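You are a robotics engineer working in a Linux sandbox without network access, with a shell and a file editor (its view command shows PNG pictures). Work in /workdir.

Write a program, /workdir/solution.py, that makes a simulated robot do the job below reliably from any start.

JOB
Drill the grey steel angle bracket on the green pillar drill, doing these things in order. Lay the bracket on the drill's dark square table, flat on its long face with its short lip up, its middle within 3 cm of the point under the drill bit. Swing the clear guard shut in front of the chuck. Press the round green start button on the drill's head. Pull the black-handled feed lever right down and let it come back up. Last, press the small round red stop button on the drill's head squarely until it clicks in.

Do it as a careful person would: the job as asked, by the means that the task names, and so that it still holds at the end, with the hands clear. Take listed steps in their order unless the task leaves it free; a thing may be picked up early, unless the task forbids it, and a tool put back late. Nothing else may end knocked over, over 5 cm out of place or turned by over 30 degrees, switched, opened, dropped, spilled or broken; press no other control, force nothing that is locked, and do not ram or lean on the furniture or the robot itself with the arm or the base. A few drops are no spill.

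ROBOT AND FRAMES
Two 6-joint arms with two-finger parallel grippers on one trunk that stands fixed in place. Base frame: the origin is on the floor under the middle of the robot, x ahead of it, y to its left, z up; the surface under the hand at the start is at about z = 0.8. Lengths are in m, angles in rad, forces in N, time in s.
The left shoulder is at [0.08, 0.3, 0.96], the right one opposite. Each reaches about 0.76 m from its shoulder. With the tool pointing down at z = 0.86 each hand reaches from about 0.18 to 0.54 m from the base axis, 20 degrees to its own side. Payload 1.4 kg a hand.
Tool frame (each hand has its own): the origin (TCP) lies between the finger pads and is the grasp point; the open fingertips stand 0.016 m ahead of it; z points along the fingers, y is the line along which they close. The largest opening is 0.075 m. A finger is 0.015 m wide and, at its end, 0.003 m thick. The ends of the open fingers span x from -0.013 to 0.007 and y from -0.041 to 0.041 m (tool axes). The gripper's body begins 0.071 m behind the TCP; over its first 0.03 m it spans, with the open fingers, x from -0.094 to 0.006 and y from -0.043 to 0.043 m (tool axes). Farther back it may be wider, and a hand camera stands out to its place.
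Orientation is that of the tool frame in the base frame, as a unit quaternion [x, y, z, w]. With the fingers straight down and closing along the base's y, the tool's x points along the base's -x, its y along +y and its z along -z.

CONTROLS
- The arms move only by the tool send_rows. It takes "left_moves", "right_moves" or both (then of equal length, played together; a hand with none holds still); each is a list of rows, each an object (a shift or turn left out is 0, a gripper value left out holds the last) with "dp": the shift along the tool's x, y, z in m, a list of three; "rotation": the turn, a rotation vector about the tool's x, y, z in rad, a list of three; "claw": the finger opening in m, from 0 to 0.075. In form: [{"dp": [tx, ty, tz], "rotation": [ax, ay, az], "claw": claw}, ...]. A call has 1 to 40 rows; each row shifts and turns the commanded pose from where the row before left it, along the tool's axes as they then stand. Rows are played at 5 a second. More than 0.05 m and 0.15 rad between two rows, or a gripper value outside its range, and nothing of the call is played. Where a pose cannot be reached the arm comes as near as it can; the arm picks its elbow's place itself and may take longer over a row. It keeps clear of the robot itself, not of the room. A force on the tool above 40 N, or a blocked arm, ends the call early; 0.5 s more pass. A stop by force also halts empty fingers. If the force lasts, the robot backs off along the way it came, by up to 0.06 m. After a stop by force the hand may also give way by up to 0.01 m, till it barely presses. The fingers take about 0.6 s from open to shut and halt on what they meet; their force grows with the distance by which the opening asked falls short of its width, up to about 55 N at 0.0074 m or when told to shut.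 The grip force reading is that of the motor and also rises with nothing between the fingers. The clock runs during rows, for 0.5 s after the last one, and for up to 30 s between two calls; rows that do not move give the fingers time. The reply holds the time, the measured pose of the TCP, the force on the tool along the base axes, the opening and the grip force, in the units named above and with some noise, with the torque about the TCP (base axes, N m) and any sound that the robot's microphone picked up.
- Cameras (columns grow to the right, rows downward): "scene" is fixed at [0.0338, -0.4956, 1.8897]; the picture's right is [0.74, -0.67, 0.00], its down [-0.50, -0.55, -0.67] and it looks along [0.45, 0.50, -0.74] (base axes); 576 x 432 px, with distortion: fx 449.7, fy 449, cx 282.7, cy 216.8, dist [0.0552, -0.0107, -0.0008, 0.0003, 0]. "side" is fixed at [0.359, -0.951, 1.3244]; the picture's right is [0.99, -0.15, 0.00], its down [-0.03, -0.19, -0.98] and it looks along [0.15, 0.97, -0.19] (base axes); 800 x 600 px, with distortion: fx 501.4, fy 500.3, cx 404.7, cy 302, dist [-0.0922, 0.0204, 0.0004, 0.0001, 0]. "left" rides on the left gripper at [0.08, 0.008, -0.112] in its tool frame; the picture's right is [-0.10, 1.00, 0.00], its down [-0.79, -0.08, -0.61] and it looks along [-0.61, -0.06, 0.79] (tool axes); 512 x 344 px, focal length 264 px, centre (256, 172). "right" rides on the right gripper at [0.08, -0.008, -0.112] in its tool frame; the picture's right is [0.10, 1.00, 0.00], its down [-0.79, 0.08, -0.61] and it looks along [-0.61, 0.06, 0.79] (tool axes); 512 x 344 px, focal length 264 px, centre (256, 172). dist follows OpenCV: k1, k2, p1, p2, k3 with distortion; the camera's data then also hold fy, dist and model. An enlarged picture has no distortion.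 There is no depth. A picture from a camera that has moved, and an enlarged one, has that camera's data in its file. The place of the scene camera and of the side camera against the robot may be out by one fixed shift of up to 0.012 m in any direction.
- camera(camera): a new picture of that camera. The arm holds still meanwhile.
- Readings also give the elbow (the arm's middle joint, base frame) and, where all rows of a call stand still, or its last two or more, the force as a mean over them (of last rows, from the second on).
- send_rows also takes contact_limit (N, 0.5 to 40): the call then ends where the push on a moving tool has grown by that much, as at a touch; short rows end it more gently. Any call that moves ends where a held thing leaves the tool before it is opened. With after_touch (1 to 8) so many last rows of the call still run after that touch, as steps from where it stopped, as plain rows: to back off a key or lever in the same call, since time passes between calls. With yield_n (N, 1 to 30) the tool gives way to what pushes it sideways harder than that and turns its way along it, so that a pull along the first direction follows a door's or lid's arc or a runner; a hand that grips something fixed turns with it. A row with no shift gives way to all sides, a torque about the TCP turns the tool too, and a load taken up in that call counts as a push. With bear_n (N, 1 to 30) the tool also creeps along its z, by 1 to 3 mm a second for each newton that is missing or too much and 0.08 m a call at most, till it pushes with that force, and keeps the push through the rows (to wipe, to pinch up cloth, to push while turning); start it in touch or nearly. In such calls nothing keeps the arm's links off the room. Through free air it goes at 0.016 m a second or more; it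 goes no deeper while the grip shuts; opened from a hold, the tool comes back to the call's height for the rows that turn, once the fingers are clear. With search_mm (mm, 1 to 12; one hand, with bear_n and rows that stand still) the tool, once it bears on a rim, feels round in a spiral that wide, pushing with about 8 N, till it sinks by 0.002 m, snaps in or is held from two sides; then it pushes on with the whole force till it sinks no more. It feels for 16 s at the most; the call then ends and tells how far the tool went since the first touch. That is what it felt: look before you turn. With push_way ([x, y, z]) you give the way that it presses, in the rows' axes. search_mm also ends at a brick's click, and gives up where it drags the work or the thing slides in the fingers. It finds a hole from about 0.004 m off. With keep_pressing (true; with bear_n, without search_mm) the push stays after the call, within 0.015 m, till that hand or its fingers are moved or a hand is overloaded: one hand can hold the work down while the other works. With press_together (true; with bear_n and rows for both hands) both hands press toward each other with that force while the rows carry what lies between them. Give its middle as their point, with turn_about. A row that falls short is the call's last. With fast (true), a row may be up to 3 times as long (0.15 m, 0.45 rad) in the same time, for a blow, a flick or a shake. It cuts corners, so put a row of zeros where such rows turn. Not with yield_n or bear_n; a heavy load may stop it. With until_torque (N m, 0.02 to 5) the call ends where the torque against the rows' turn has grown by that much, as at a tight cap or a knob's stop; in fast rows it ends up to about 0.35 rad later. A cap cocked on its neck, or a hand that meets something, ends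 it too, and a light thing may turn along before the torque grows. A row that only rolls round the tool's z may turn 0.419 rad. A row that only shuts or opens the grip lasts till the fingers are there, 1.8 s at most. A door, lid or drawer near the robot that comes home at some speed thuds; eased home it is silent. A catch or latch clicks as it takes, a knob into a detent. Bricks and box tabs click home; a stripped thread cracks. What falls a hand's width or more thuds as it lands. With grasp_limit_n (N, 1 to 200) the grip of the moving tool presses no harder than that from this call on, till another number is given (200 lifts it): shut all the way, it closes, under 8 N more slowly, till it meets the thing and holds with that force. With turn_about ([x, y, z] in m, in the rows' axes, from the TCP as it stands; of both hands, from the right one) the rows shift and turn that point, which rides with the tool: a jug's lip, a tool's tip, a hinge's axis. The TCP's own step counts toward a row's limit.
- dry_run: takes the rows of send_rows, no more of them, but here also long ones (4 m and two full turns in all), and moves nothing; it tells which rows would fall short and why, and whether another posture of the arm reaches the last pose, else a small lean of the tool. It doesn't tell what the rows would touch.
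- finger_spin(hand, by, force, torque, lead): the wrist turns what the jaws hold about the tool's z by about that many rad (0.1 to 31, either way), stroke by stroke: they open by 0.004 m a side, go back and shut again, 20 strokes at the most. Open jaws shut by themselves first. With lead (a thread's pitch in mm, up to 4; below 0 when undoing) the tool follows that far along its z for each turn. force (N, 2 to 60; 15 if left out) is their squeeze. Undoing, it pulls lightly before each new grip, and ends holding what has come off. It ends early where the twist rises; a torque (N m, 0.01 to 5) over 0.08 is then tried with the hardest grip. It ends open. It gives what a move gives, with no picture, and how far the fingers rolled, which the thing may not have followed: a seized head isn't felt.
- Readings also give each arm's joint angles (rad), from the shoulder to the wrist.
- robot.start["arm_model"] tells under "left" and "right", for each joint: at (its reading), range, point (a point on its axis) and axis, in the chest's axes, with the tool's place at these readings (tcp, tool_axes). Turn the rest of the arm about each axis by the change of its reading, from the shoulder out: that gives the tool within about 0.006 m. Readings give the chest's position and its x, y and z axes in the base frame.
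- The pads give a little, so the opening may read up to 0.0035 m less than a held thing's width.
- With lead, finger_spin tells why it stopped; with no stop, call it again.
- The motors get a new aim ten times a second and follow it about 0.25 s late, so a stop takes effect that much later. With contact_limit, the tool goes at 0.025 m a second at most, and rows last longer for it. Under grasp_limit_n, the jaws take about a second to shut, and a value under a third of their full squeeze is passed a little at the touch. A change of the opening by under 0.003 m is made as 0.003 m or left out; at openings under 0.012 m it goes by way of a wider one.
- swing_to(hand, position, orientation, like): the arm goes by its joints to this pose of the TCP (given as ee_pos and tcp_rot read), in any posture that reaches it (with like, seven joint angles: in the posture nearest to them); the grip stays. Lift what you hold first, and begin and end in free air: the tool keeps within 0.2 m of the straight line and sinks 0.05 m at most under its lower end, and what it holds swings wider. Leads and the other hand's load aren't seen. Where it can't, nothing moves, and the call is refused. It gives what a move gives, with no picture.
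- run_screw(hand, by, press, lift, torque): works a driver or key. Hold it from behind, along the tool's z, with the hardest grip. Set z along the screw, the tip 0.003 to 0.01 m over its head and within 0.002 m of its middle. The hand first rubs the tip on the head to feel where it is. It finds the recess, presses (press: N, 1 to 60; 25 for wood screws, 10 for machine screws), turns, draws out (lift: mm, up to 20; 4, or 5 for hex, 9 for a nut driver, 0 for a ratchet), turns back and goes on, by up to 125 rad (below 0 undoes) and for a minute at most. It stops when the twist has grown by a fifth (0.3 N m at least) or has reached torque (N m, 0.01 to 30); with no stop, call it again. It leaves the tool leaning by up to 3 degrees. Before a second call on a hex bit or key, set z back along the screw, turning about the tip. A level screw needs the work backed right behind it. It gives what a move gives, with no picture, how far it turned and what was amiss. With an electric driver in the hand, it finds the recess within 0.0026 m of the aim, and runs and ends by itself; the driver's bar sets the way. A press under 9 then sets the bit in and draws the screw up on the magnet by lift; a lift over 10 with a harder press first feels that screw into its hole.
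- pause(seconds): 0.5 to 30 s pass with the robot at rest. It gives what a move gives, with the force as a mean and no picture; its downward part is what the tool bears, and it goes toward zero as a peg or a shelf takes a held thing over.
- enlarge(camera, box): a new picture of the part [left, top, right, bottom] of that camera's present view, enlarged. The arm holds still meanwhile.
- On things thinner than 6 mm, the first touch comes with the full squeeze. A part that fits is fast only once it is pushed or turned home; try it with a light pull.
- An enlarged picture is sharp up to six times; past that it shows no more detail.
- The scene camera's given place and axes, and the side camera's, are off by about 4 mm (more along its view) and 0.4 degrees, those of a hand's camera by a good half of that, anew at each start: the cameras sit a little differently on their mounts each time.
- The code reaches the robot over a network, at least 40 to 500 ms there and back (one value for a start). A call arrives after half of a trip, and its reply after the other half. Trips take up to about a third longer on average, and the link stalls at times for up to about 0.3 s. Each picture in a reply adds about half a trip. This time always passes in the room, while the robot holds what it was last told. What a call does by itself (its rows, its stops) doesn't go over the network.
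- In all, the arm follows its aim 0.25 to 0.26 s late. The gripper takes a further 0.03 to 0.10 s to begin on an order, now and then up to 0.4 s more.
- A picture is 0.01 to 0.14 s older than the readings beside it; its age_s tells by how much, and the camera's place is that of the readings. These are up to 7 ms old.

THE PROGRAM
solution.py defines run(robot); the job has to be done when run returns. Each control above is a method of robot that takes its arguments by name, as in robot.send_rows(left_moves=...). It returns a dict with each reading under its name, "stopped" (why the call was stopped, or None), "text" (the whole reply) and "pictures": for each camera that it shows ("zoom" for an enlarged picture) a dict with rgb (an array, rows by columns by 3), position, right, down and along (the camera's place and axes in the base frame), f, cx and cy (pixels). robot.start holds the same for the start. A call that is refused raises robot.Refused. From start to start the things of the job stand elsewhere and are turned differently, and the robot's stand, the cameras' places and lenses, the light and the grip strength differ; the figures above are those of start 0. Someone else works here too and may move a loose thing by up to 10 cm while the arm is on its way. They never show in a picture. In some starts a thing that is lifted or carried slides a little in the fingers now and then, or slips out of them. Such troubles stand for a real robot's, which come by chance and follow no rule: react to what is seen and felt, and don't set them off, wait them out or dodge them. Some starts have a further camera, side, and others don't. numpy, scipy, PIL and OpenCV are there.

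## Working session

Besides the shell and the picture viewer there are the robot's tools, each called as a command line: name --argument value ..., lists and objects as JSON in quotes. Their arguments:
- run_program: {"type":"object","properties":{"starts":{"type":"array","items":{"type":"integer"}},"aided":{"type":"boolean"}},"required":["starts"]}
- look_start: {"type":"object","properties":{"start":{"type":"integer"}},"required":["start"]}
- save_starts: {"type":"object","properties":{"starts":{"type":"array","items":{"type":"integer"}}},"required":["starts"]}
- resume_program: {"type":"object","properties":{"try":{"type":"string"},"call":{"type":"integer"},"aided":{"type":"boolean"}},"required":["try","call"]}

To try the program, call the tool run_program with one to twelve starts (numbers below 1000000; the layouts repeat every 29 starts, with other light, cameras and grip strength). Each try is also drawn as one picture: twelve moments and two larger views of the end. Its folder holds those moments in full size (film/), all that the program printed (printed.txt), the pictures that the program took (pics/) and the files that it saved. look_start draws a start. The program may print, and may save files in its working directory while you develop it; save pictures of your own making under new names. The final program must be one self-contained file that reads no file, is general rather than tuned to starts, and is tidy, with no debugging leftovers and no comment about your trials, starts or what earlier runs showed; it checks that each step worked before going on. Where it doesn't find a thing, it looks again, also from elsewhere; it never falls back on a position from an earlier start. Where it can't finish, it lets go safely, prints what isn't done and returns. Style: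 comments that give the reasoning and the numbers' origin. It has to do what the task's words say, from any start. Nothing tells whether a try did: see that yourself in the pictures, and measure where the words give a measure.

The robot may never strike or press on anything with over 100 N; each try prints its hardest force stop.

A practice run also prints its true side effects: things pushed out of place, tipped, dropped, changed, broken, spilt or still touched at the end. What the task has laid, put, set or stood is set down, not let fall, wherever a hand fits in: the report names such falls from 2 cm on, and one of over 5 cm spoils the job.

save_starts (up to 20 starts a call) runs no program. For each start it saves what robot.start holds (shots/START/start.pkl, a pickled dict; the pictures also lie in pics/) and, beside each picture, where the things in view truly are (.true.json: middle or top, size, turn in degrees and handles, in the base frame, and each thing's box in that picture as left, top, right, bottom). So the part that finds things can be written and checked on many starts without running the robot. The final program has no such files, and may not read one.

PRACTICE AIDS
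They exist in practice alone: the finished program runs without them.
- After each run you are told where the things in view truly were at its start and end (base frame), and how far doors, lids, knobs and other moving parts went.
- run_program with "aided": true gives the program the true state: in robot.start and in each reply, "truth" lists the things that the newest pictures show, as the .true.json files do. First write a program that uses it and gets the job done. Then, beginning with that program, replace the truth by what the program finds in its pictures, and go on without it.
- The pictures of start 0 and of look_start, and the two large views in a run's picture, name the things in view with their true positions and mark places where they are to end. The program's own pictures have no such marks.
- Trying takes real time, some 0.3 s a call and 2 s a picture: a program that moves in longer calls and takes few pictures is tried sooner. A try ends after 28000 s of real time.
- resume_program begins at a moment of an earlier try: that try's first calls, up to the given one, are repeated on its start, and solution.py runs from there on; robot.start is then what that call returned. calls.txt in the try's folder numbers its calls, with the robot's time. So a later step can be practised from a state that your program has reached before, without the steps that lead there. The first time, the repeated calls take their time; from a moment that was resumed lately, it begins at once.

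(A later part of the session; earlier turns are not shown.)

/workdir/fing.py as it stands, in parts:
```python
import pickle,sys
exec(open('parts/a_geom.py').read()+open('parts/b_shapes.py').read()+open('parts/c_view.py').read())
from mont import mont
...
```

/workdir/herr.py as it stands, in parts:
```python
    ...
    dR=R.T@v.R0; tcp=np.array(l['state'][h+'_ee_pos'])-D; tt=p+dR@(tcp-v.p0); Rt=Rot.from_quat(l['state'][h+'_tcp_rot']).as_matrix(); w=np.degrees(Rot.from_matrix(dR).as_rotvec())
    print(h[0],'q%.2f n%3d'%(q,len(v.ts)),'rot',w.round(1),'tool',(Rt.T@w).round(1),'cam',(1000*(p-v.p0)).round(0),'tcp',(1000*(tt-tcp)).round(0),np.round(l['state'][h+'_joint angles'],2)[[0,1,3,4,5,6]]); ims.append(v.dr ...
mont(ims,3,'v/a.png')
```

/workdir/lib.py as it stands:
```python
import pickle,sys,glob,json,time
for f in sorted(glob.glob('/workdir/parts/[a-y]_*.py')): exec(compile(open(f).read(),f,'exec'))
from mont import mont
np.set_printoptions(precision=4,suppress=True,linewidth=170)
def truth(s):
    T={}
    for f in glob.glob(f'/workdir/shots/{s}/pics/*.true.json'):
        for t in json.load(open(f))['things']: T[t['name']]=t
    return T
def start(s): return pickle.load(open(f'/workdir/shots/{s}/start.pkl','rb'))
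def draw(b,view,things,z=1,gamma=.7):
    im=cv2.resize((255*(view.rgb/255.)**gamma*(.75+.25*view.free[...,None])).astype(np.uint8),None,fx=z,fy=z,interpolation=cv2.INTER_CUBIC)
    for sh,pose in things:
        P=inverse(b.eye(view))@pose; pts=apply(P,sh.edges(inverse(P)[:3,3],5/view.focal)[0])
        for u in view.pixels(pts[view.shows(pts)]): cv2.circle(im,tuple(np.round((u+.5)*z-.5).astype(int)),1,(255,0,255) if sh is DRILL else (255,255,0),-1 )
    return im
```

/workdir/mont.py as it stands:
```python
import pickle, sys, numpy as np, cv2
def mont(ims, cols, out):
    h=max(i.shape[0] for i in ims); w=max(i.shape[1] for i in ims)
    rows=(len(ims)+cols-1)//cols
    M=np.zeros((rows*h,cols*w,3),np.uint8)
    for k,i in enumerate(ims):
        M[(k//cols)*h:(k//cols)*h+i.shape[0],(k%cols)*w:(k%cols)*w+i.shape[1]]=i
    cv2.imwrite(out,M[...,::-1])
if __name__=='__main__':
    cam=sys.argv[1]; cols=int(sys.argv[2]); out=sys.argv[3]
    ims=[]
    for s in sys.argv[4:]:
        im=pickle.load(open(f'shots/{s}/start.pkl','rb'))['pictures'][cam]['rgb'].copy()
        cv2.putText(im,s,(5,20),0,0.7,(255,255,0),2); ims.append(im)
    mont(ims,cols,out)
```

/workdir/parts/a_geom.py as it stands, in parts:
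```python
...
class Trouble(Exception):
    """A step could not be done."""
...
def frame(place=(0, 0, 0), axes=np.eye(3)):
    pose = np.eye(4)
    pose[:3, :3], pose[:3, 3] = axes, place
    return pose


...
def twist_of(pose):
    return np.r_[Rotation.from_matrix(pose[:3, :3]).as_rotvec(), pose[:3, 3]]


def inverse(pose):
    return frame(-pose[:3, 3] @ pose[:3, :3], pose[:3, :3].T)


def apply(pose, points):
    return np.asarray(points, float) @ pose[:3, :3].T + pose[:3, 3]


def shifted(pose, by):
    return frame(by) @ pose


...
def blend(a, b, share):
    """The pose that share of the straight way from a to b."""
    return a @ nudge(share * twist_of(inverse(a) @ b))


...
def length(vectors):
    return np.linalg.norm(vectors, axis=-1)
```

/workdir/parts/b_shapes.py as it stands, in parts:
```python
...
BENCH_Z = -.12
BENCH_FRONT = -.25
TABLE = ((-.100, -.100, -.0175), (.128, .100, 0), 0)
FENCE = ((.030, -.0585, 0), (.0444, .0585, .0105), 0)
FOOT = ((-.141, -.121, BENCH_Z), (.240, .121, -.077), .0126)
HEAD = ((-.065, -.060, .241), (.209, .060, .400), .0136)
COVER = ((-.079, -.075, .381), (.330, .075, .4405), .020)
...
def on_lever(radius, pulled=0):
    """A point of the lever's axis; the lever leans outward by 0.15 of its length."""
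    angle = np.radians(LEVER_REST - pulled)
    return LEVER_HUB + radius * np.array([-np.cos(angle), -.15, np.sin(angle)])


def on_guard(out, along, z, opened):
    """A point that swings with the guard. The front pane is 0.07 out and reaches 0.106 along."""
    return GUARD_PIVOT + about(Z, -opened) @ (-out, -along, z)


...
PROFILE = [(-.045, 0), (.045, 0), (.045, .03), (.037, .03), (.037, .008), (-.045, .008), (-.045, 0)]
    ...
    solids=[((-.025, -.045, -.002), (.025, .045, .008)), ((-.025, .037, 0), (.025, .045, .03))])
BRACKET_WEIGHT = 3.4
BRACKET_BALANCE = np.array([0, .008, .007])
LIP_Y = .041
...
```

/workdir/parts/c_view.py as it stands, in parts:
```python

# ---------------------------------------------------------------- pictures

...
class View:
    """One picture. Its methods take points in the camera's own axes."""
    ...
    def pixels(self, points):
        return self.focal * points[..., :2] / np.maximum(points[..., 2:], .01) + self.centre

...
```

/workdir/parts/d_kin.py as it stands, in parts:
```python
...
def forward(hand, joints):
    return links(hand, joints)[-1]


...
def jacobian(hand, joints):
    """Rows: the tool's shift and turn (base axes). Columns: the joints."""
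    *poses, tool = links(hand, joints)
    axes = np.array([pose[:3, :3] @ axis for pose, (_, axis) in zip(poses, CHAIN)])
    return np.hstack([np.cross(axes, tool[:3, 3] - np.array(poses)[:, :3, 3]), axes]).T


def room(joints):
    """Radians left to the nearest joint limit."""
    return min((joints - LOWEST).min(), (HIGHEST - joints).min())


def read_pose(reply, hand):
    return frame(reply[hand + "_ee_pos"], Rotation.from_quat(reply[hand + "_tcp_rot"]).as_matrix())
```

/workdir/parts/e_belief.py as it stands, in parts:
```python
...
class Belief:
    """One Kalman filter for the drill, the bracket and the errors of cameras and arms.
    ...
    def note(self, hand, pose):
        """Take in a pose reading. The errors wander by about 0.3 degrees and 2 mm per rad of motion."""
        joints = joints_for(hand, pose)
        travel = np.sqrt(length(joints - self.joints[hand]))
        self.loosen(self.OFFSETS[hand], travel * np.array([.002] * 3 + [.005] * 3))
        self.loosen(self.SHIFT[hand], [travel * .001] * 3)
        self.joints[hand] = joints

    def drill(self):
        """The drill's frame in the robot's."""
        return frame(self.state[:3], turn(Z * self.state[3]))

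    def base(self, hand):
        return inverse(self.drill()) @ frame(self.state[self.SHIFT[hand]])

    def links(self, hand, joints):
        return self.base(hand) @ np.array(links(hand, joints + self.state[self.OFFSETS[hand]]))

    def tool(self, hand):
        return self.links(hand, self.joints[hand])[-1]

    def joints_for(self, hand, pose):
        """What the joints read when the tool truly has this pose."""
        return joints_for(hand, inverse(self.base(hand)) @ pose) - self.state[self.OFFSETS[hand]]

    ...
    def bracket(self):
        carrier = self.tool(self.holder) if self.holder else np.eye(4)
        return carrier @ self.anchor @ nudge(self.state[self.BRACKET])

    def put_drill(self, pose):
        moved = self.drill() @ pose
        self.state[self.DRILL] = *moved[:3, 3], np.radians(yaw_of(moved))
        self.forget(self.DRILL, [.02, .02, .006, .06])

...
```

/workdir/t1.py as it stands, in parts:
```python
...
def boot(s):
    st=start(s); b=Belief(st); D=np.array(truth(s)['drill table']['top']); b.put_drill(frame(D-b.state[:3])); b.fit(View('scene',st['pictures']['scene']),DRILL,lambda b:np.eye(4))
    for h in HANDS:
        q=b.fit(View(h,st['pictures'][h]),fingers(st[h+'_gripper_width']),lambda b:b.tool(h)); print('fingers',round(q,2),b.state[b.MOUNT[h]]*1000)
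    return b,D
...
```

View /workdir/v/a.png

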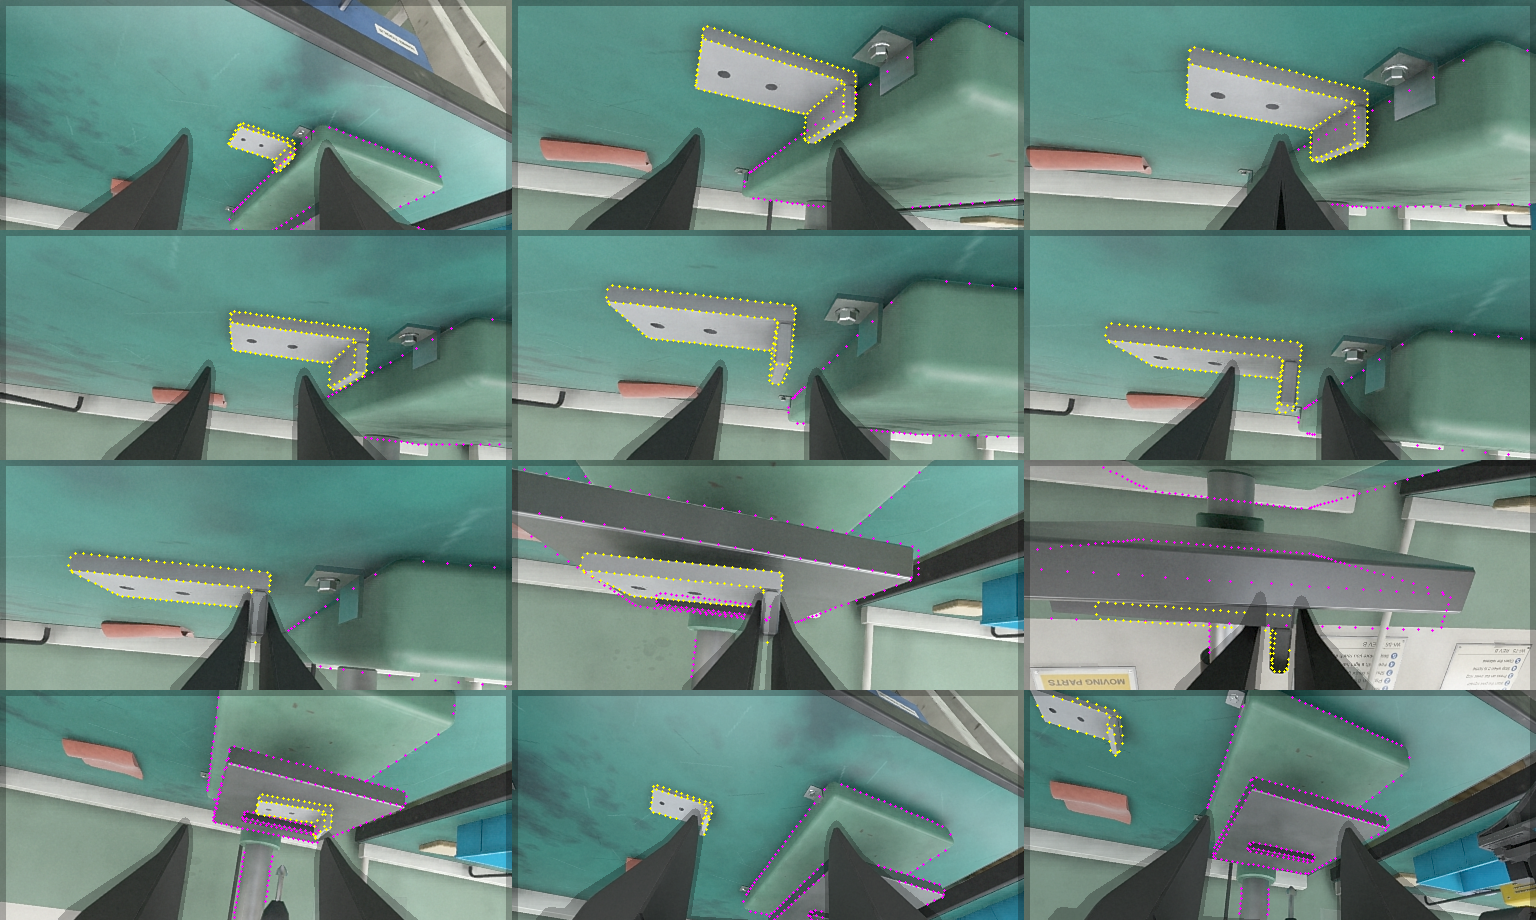

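```bash
cd /workdir && cat > t.py <<'E'
from lib import *
ims=[]
for s in (4,8,20,28,36,35):
    st=start(s); b=Belief(st); D=np.array(truth(s)['drill table']['top']); b.put_drill(frame(D-b.state[:3])); v=View('scene',st['pictures']['scene']); b.fit(v,DRILL,lambda b:np.eye(4))
    xs=np.arange(.45,-.45,-.002); ys=np.arange(.7,-.8,-.002); G=np.stack([*np.meshgrid(xs,ys,indexing='ij'),np.full((len(xs),len(ys)),BENCH_Z)],-1)
    u=v.pixels(apply(inverse(b.eye(v)),G)).astype(np.float32); im=cv2.remap(v.rgb,u,None,cv2.INTER_CUBIC)
    for x in np.arange(-.4,.45,.1):
        for y in np.arange(-.7,.7,.1): cv2.circle(im,(int((.7-y)/.002),int((.45-x)/.002)),3 if abs(x)<.01 or abs(y)<.01 else 1,(255,255,0),-1)
    ims.append(im)
mont(ims,2,'v/a.png')
E
python3 t.py
```

```text
(no output)
```

View /workdir/v/a.png

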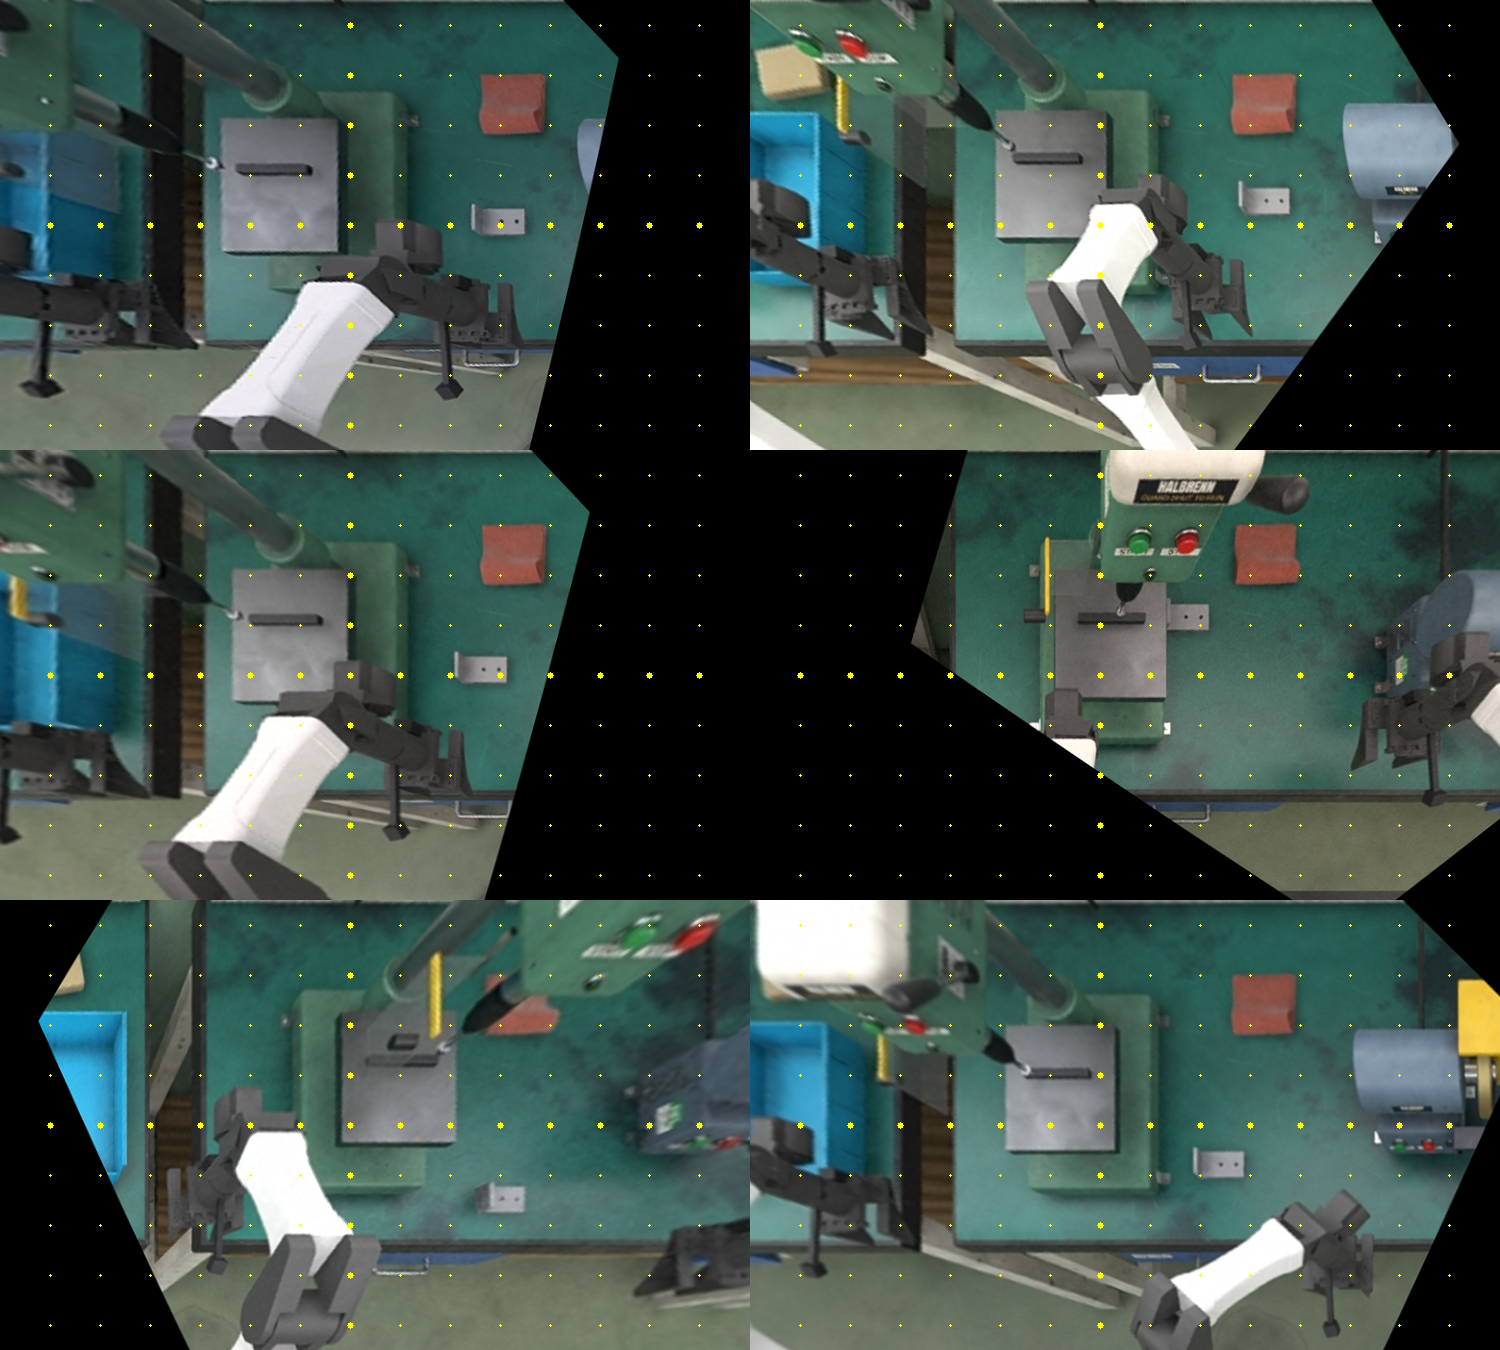

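```bash
cd /workdir && python3 - <<'E'
import pickle
m=pickle.load(open('runs/008_start8/moves.pkl','rb'))
print([k for k in m[0][2]])
seen=set()
import glob
for f in glob.glob('runs/*/moves.pkl'):
    for h,c,o in pickle.load(open(f,'rb')):
        ex=tuple(l for l in o['text'].split('\n') if not l.startswith(('left_','right_','chest','time')))
        k=(str(o['stopped'])[:25],tuple(e[:14] for e in ex),tuple(sorted(set(o)-set(m[0][2]))))
        if k not in seen: seen.add(k); print(f[5:16],repr(o['stopped']),ex,{x:o[x] for x in k[2]})
E
cat > parts/f_arm.py <<'E'

# ---------------------------------------------------------------- moving the arms

def box_round(points, by):
    return np.min(points, 0) - by, np.max(points, 0) + by


FIXTURES = [box[:2] for box in (TABLE, FENCE, FOOT, HEAD, COVER)] + [
    ((BENCH_FRONT - .01, -2, -1), (.5, 2, BENCH_Z)),                    # bench
    ((-.125, -.143, BENCH_Z), (-.090, .143, -.095)),                    # clamps on the foot
    ((.195, -.143, BENCH_Z), (.230, .143, -.095)),
    ((.135, -.035, BENCH_Z), (.205, .035, .25)),                        # column
    ((-.020, -.020, .123), (.020, .020, .25)),                          # chuck
    ((-.010, -.010, .075), (.010, .010, .125)),                         # bit
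    ((-.079, -.040, .260), (-.060, .040, .342)),                        # buttons and lamp
    ((-.100, -2, BENCH_Z), (.5, -.53, .15)),                            # the neighbouring machines
    ((-.130, .40, BENCH_Z), (.5, 2, 0))]
LEVER_BOXES = [box_round([on_lever(r)], .014) for r in np.arange(.03, .2, .02)]


def guard_boxes(opened):
    pane = [(.07, along) for along in np.arange(0, .11, .02)] + [(.02, 0), (.045, 0)]
    knob = [on_guard(out, .091, .18, opened) for out in (.07, .095)]
    return [box_round([on_guard(*spot, z, opened) for z in (.10, .21)], .008) for spot in pane] + [box_round(knob, .009)]


def gripper_balls(opening):
    """The gripper as balls (tool x, y, z, radius), from the robot's description and its own pictures."""
    balls = [(.087, 0, -.122, .021), (.045, 0, -.125, .01), (-.044, 0, -.115, .042), (-.044, 0, -.16, .04)]
    balls += [(x, y, z, .008) for x in (-.088, -.044, 0) for y in (-.037, 0, .037) for z in (-.066, -.092)]
    for side, z in itertools.product((-1, 1), np.arange(.015, -.07, -.016)):
        thick = np.interp(z, (-.055, -.014, .016), (.024, .008, .002))
        far = np.interp(z, (-.06, .012), (-.06, -.008))
        balls += [(x, side * (opening / 2 + out), z, .002) for x, out in ((.005, thick), (far / 2, .7 * thick), (far, 0))]
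    return np.array(balls)


# The rest of the arm as balls, each on the frame of a joint: forearm, wrist, wrist motor.
ARM_BALLS = [(2, (-.06, 0, z), .045) for z in (.04, .11, .18)] + [(3, (0, 0, 0), .045), (3, (-.085, 0, .074), .034)]


class Arm:
    """Moves one hand to true poses in the drill's frame, though its joints are soft and stick."""

    def __init__(self, job, hand):
        self.job, self.hand = job, hand
        self.command = read_pose(job.robot.start, hand)     # rows are steps from this pose
        self.command_sure = False
        self.width = job.robot.start[hand + "_gripper_width"]
        self.trim = np.zeros(6)                             # what friction and sag take off the joints
        self.heard = ""
        self.resting = False

    @property
    def belief(self):
        return self.job.belief

    @property
    def pose(self):
        return self.belief.tool(self.hand)

    @property
    def loaded(self):
        return self.belief.holder == self.hand

    def heading(self, point):
        """The yaw in which the arm reaches out to a point."""
        way = point - apply(self.belief.base(self.hand), SHOULDER[self.hand])
        return np.degrees(np.arctan2(way[1], way[0]))

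    # -- what can be reached

    def clearance(self, joints, balls, boxes):
        poses = self.belief.links(self.hand, joints)
        centres = np.vstack([apply(poses[-1], balls[:, :3])] + [apply(poses[k], at) for k, at, _ in ARM_BALLS])
        outside = np.maximum(boxes[:, None, 0] - centres, centres - boxes[:, None, 1])
        distances = length(np.maximum(outside, 0)) + np.minimum(outside.max(2), 0)
        return (distances - np.r_[balls[:, 3], [r for *_, r in ARM_BALLS]]).min()

    def ease(self, poses, balls, boxes, wanted=.008):
        """0 or less where a pose is out of reach or hits a box; 1 with 0.2 rad and the wanted clearance to spare."""
        least = 1
        for pose in poses:
            joints = self.belief.joints_for(self.hand, pose)
            least = min(least, room(joints) / .2)
            if least > 0:
                least = min(least, self.clearance(joints, balls, boxes) / wanted)
            if least <= 0:
                break
        return least

    def route(self, goal):
        """Joint waypoints to a pose: straight if that is clear, else drawn back and up at both ends."""
        balls, boxes = gripper_balls(self.width), self.job.obstacles()
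        if self.loaded:
            corners = apply(inverse(self.pose) @ self.belief.bracket(), BRACKET_CORNERS)
            balls = np.vstack([balls, np.column_stack([corners, np.full(len(corners), .004)])])
        ends = [self.belief.joints[self.hand], self.belief.joints_for(self.hand, goal)]
        near = [self.clearance(end, balls, boxes) - .003 for end in ends]

        def clear(a, b, widening):
            # Under way the hand trails by 2 cm or so; only near the ends may it come as close as they do.
            for joints in np.linspace(a, b, 3 + int(length(b - a) / .06)):
                need = min(.025, *(gap + widening * length(joints - end) for gap, end in zip(near, ends)))
                if self.clearance(joints, balls, boxes) < need:
                    return False
            return True

        def ways_out(end, widening):
            pose = self.belief.links(self.hand, end)[-1]
            vias = [self.belief.joints_for(self.hand, shifted(pose, (-back, 0, up)))
                    for back, up in itertools.product((0, .04, .09, .15), (0, .04, .09, .15, .22))]
            return [end] + [via for via in vias[1:] if room(via) > 0 and clear(end, via, widening)]

        for widening in (.04, 0):
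            if clear(*ends, widening):
                return ends[1:]
            pairs = itertools.product(*(ways_out(end, widening) for end in ends))
            for a, b in sorted(pairs, key=lambda vias: length(np.diff([ends[0], *vias, ends[1]], axis=0)).sum()):
                if clear(a, b, widening):
                    return [a, b, ends[1]]
        raise Trouble("no free way for the %s hand" % self.hand)

    # -- sending

    def take_in(self, reply):
        self.belief.note(self.hand, read_pose(reply, self.hand))
        self.width = reply[self.hand + "_gripper_width"]
        self.heard += "".join(line for line in reply["text"].splitlines() if line.startswith("heard"))
        if reply["stopped"]:
            # A stop leaves the command about where the hand stands.
            self.command, self.command_sure = read_pose(reply, self.hand), False
            self.trim = np.zeros(6)
            raise Trouble("the %s hand was stopped: %s" % (self.hand, reply["stopped"]))

    def play(self, rows, **options):
        for first in range(0, len(rows), 40):
            self.take_in(self.job.robot.send_rows(**{self.hand + "_moves": rows[first:first + 40]}, **options))

    def send(self, waypoints, step, force=(0, 0, 0), share=1):
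        """Lead the command through joint waypoints, step metres a row, offset so as to exert a force.

        A held bracket's weight is borne by the given share.
        """
        rows = []
        self.resting = False
        for joints in waypoints:
            wrench = np.r_[force, 0., 0, 0]
            if self.loaded:
                arm = (self.belief.bracket() @ np.r_[BRACKET_BALANCE, 1] - self.pose[:, 3])[:3]
                wrench += share * BRACKET_WEIGHT * np.r_[Z, np.cross(arm, Z)]
            wrench = (wrench.reshape(2, 3) @ self.belief.drill()[:3, :3].T).ravel()
            goal = np.clip(joints + self.trim + wrench @ jacobian(self.hand, joints) / STIFFNESS, LOWEST, HIGHEST)
            here = joints_for(self.hand, self.command)
            rates = [jacobian(self.hand, q) @ (goal - here) for q in (here, goal)]
            count = 1 + int(max(max(length(rate[:3]), .3 * length(rate[3:])) for rate in rates) / step)
            for between in np.linspace(here, goal, count + 1)[1:]:
                pose = forward(self.hand, between)
                twist = twist_of(inverse(self.command) @ pose)
                rows.append({"dp": twist[3:].tolist(), "rotation": twist[:3].tolist()})
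                self.command = pose
        self.play(rows + [{}])

    def grip(self, opening, limit=200):
        self.play([{"claw": opening}, {}], grasp_limit_n=limit)

    def move(self, pose, step=.008, **load):
        self.send([self.belief.joints_for(self.hand, pose)], step, **load)

    def travel(self, goal):
        """A long move through free air."""
        self.trim = np.zeros(6)
        self.send(self.route(goal), .02 if self.loaded else .028)

    def correct(self, pose):
        """Add what the joints fell short to the trim; over 0.08 rad it would be a contact, not friction."""
        short = self.belief.joints_for(self.hand, pose) - self.belief.joints[self.hand]
        self.trim = np.clip(self.trim + .85 * short, -.08, .08)

    def miss(self, pose):
        return length((self.pose - pose)[:3, 3])

    def creep(self, goal, within=.002):
        """Go straight to a pose in legs of 15 mm, correcting after each, and settle there."""
        start = self.pose
        gap = twist_of(inverse(start) @ goal)
        legs = 1 + int(max(length(gap[3:]), .15 * length(gap[:3])) / .015)
        for leg in range(1, legs + 4):
            pose = blend(start, goal, min(leg / legs, 1))
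            self.move(pose)
            if leg >= legs and self.miss(goal) < within:
                return
            self.correct(pose)
        if self.miss(goal) > within + .008:
            raise Trouble("something is in the way of the %s hand" % self.hand)

    def rest(self):
        """Park high and to the side, clear of the drill and of the other arm's work."""
        if not self.resting:
            place = SHOULDER[self.hand] * (1, 1.4, 1) + (.27, 0, .14)
            self.travel(inverse(self.belief.drill()) @ frame(place, aim(0, 60)))
            self.confirm_command()
            self.resting = True

    def confirm_command(self):
        """Rows only tell steps. After a stop, a swing to the pose already held makes the command known again."""
        if not self.command_sure:
            like = np.insert(self.belief.joints[self.hand], 2, 0)
            quaternion = Rotation.from_matrix(self.command[:3, :3]).as_quat()
            self.take_in(self.job.robot.swing_to(hand=self.hand, position=self.command[:3, 3].tolist(),
                                                 orientation=quaternion.tolist(), like=like.tolist()))
            self.command_sure = True

E
python3 - <<'E'
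import sys; sys.path.insert(0,'/workdir')
import os; os.chdir('/workdir')
s=open('parts/b_shapes.py').read()
s=s.replace("BRACKET_WEIGHT = 3.4\n","BRACKET_CORNERS = np.array([(x, y, z) for x in (-.025, .025) for y, z in PROFILE[:-1] + [(0, 0)]])\nBRACKET_WEIGHT = 3.4\n"); open('parts/b_shapes.py','w').write(s)
from lib import *
m=pickle.load(open('runs/008_start8/moves.pkl','rb'))
for h,c,o in m[0:12:3]: print(o[h+'_joint angles'], joints_for(h,read_pose(o,h)), (forward(h,joints_for(h,read_pose(o,h)))-read_pose(o,h)).max())
E
```

```text
['stopped', 'text', 'time', 'left_ee_pos', 'left_tcp_rot', 'left_force', 'left_mean force', 'left_torque', 'left_gripper_width', 'left_grip_force', 'left_joint angles', 'left_elbow', 'right_ee_pos', 'right_tcp_rot', 'right_force', 'right_mean force', 'right_torque', 'right_gripper_width', 'right_grip_force', 'right_joint angles', 'right_elbow', "left joints allow a turn about the tool's z of", 'chest position', 'chest axes', 'truth']
008_start8/ None ("left joints allow a turn about the tool's z of: [1.745, -2.618]",) {}
008_start8/ None ("right joints allow a turn about the tool's z of: [2.618, -1.745]",) {"right joints allow a turn about the tool's z of": [2.618, -1.745]}
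008_start8/ 'stopped in row 5 (right hand): the held thing left the tool; the commanded pose is now the measured one' ("right joints allow a turn about the tool's z of: [1.92, -1.92]", 'stopped in row 5 (right hand): the held thing left the tool; the commanded pose is now the measured one') {"right joints allow a turn about the tool's z of": [1.92, -1.92], 'stopped in row 5 (right hand)': 'the held thing left the tool; the commanded pose is now the measured one'}
008_start8/ 'stopped in row 11 (right hand): the force on the tool passed its limit at 40 N (the readings are from after the stop); the commanded pose is now the measured one' ("right joints allow a turn about the tool's z of: [1.92, -1.92]", 'stops so far: 1, the hardest at 40 N', 'stopped in row 11 (right hand): the force on the tool passed its limit at 40 N (the readings are from after the stop); the commanded pose is now the measured one') {"right joints allow a turn about the tool's z of": [1.92, -1.92], 'stopped in row 11 (right hand)': 'the force on the tool passed its limit at 40 N (the readings are from after the stop); the commanded pose is now the measured one', 'stops so far': '1, the hardest at 40 N'}
008_start8/ None ("right joints allow a turn about the tool's z of: [1.92, -1.92]", 'stops so far: 1, the hardest at 40 N') {"right joints allow a turn about the tool's z of": [1.92, -1.92], 'stops so far': '1, the hardest at 40 N'}
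008_start8/ None ("right joints allow a turn about the tool's z of: [1.92, -1.92]", 'heard: thud', 'stops so far: 1, the hardest at 40 N') {'heard': 'thud', "right joints allow a turn about the tool's z of": [1.92, -1.92], 'stops so far': '1, the hardest at 40 N'}
008_start13 None ("right joints allow a turn about the tool's z of: [1.92, -1.92]", 'heard: thud') {'heard': 'thud', "right joints allow a turn about the tool's z of": [1.92, -1.92]}
008_start13 'stopped in row 10 (right hand): the held thing left the tool; the commanded pose is now the measured one' ("right joints allow a turn about the tool's z of: [1.92, -1.92]", 'stopped in row 10 (right hand): the held thing left the tool; the commanded pose is now the measured one') {"right joints allow a turn about the tool's z of": [1.92, -1.92], 'stopped in row 10 (right hand)': 'the held thing left the tool; the commanded pose is now the measured one'}
008_start41 'stopped in row 4 (right hand): the force on the tool passed its limit at 40 N (the readings are from after the stop); the commanded pose is now the measured one' ("right joints allow a turn about the tool's z of: [1.92, -1.92]", 'heard: thud', 'stops so far: 1, the hardest at 40 N', 'stopped in row 4 (right hand): the force on the tool passed its limit at 40 N (the readings are from after the stop); the commanded pose is now the measured one') {'heard': 'thud', "right joints allow a turn about the tool's z of": [1.92, -1.92], 'stopped in row 4 (right hand)': 'the force on the tool passed its limit at 40 N (the readings are from after the stop); the commanded pose is now the measured one', 'stops so far': '1, the hardest at 40 N'}
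007_start12 'stopped in row 6 (right hand): the arm was blocked (hand on something outside); the commanded pose is now the measured one' ("right joints allow a turn about the tool's z of: [2.094, -1.92]", 'stops so far: 1', 'stopped in row 6 (right hand): the arm was blocked (hand on something outside); the commanded pose is now the measured one') {"right joints allow a turn about the tool's z of": [2.094, -1.92], 'stopped in row 6 (right hand)': 'the arm was blocked (hand on something outside); the commanded pose is now the measured one', 'stops so far': 1}
007_start12 'stopped in row 16 (right hand): the arm was blocked (hand on something outside); the commanded pose is now the measured one' ("right joints allow a turn about the tool's z of: [2.094, -1.92]", 'stops so far: 2', 'stopped in row 16 (right hand): the arm was blocked (hand on something outside); the commanded pose is now the measured one') {"right joints allow a turn about the tool's z of": [2.094, -1.92], 'stopped in row 16 (right hand)': 'the arm was blocked (hand on something outside); the commanded pose is now the measured one', 'stops so far': 2}
007_start12 None ('right hand out of reach, approached as far as the arm can: row 2 (row 2: the arm is stretched; short by 0.01 m and 0.0 rad)', "right joints allow a turn about the tool's z of: [1.745, 0.0]", 'stops so far: 4') {'right hand out of reach, approached as far as the arm can': 'row 2 (row 2: the arm is stretched; short by 0.01 m and 0.0 rad)', "right joints allow a turn about the tool's z of": [1.745, 0.0], 'stops so far': 4}
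[-0.679, -0.508, 0.0, 2.016, 0.705, 1.004, -0.38] [ 0.6782 -0.5073  2.0155  0.7055 -0.5655  0.3779] 3.3306690738754696e-16
[0.778, 0.525, 0.0, 1.25, 0.833, 1.766, 0.314] [ 0.7771  0.5239  1.2533  0.8305 -0.1944  0.3127] 6.661338147750939e-16
[0.555, 0.157, 0.0, 1.583, 0.721, 1.717, 0.166] [ 0.556   0.1583  1.5806  0.7235 -0.1462  0.1666] 1.1102230246251565e-16
[0.302, -0.098, 0.0, 1.759, 0.742, 1.712, 0.154] [ 0.3016 -0.0979  1.7597  0.7426 -0.1408  0.1526] 2.220446049250313e-16
```

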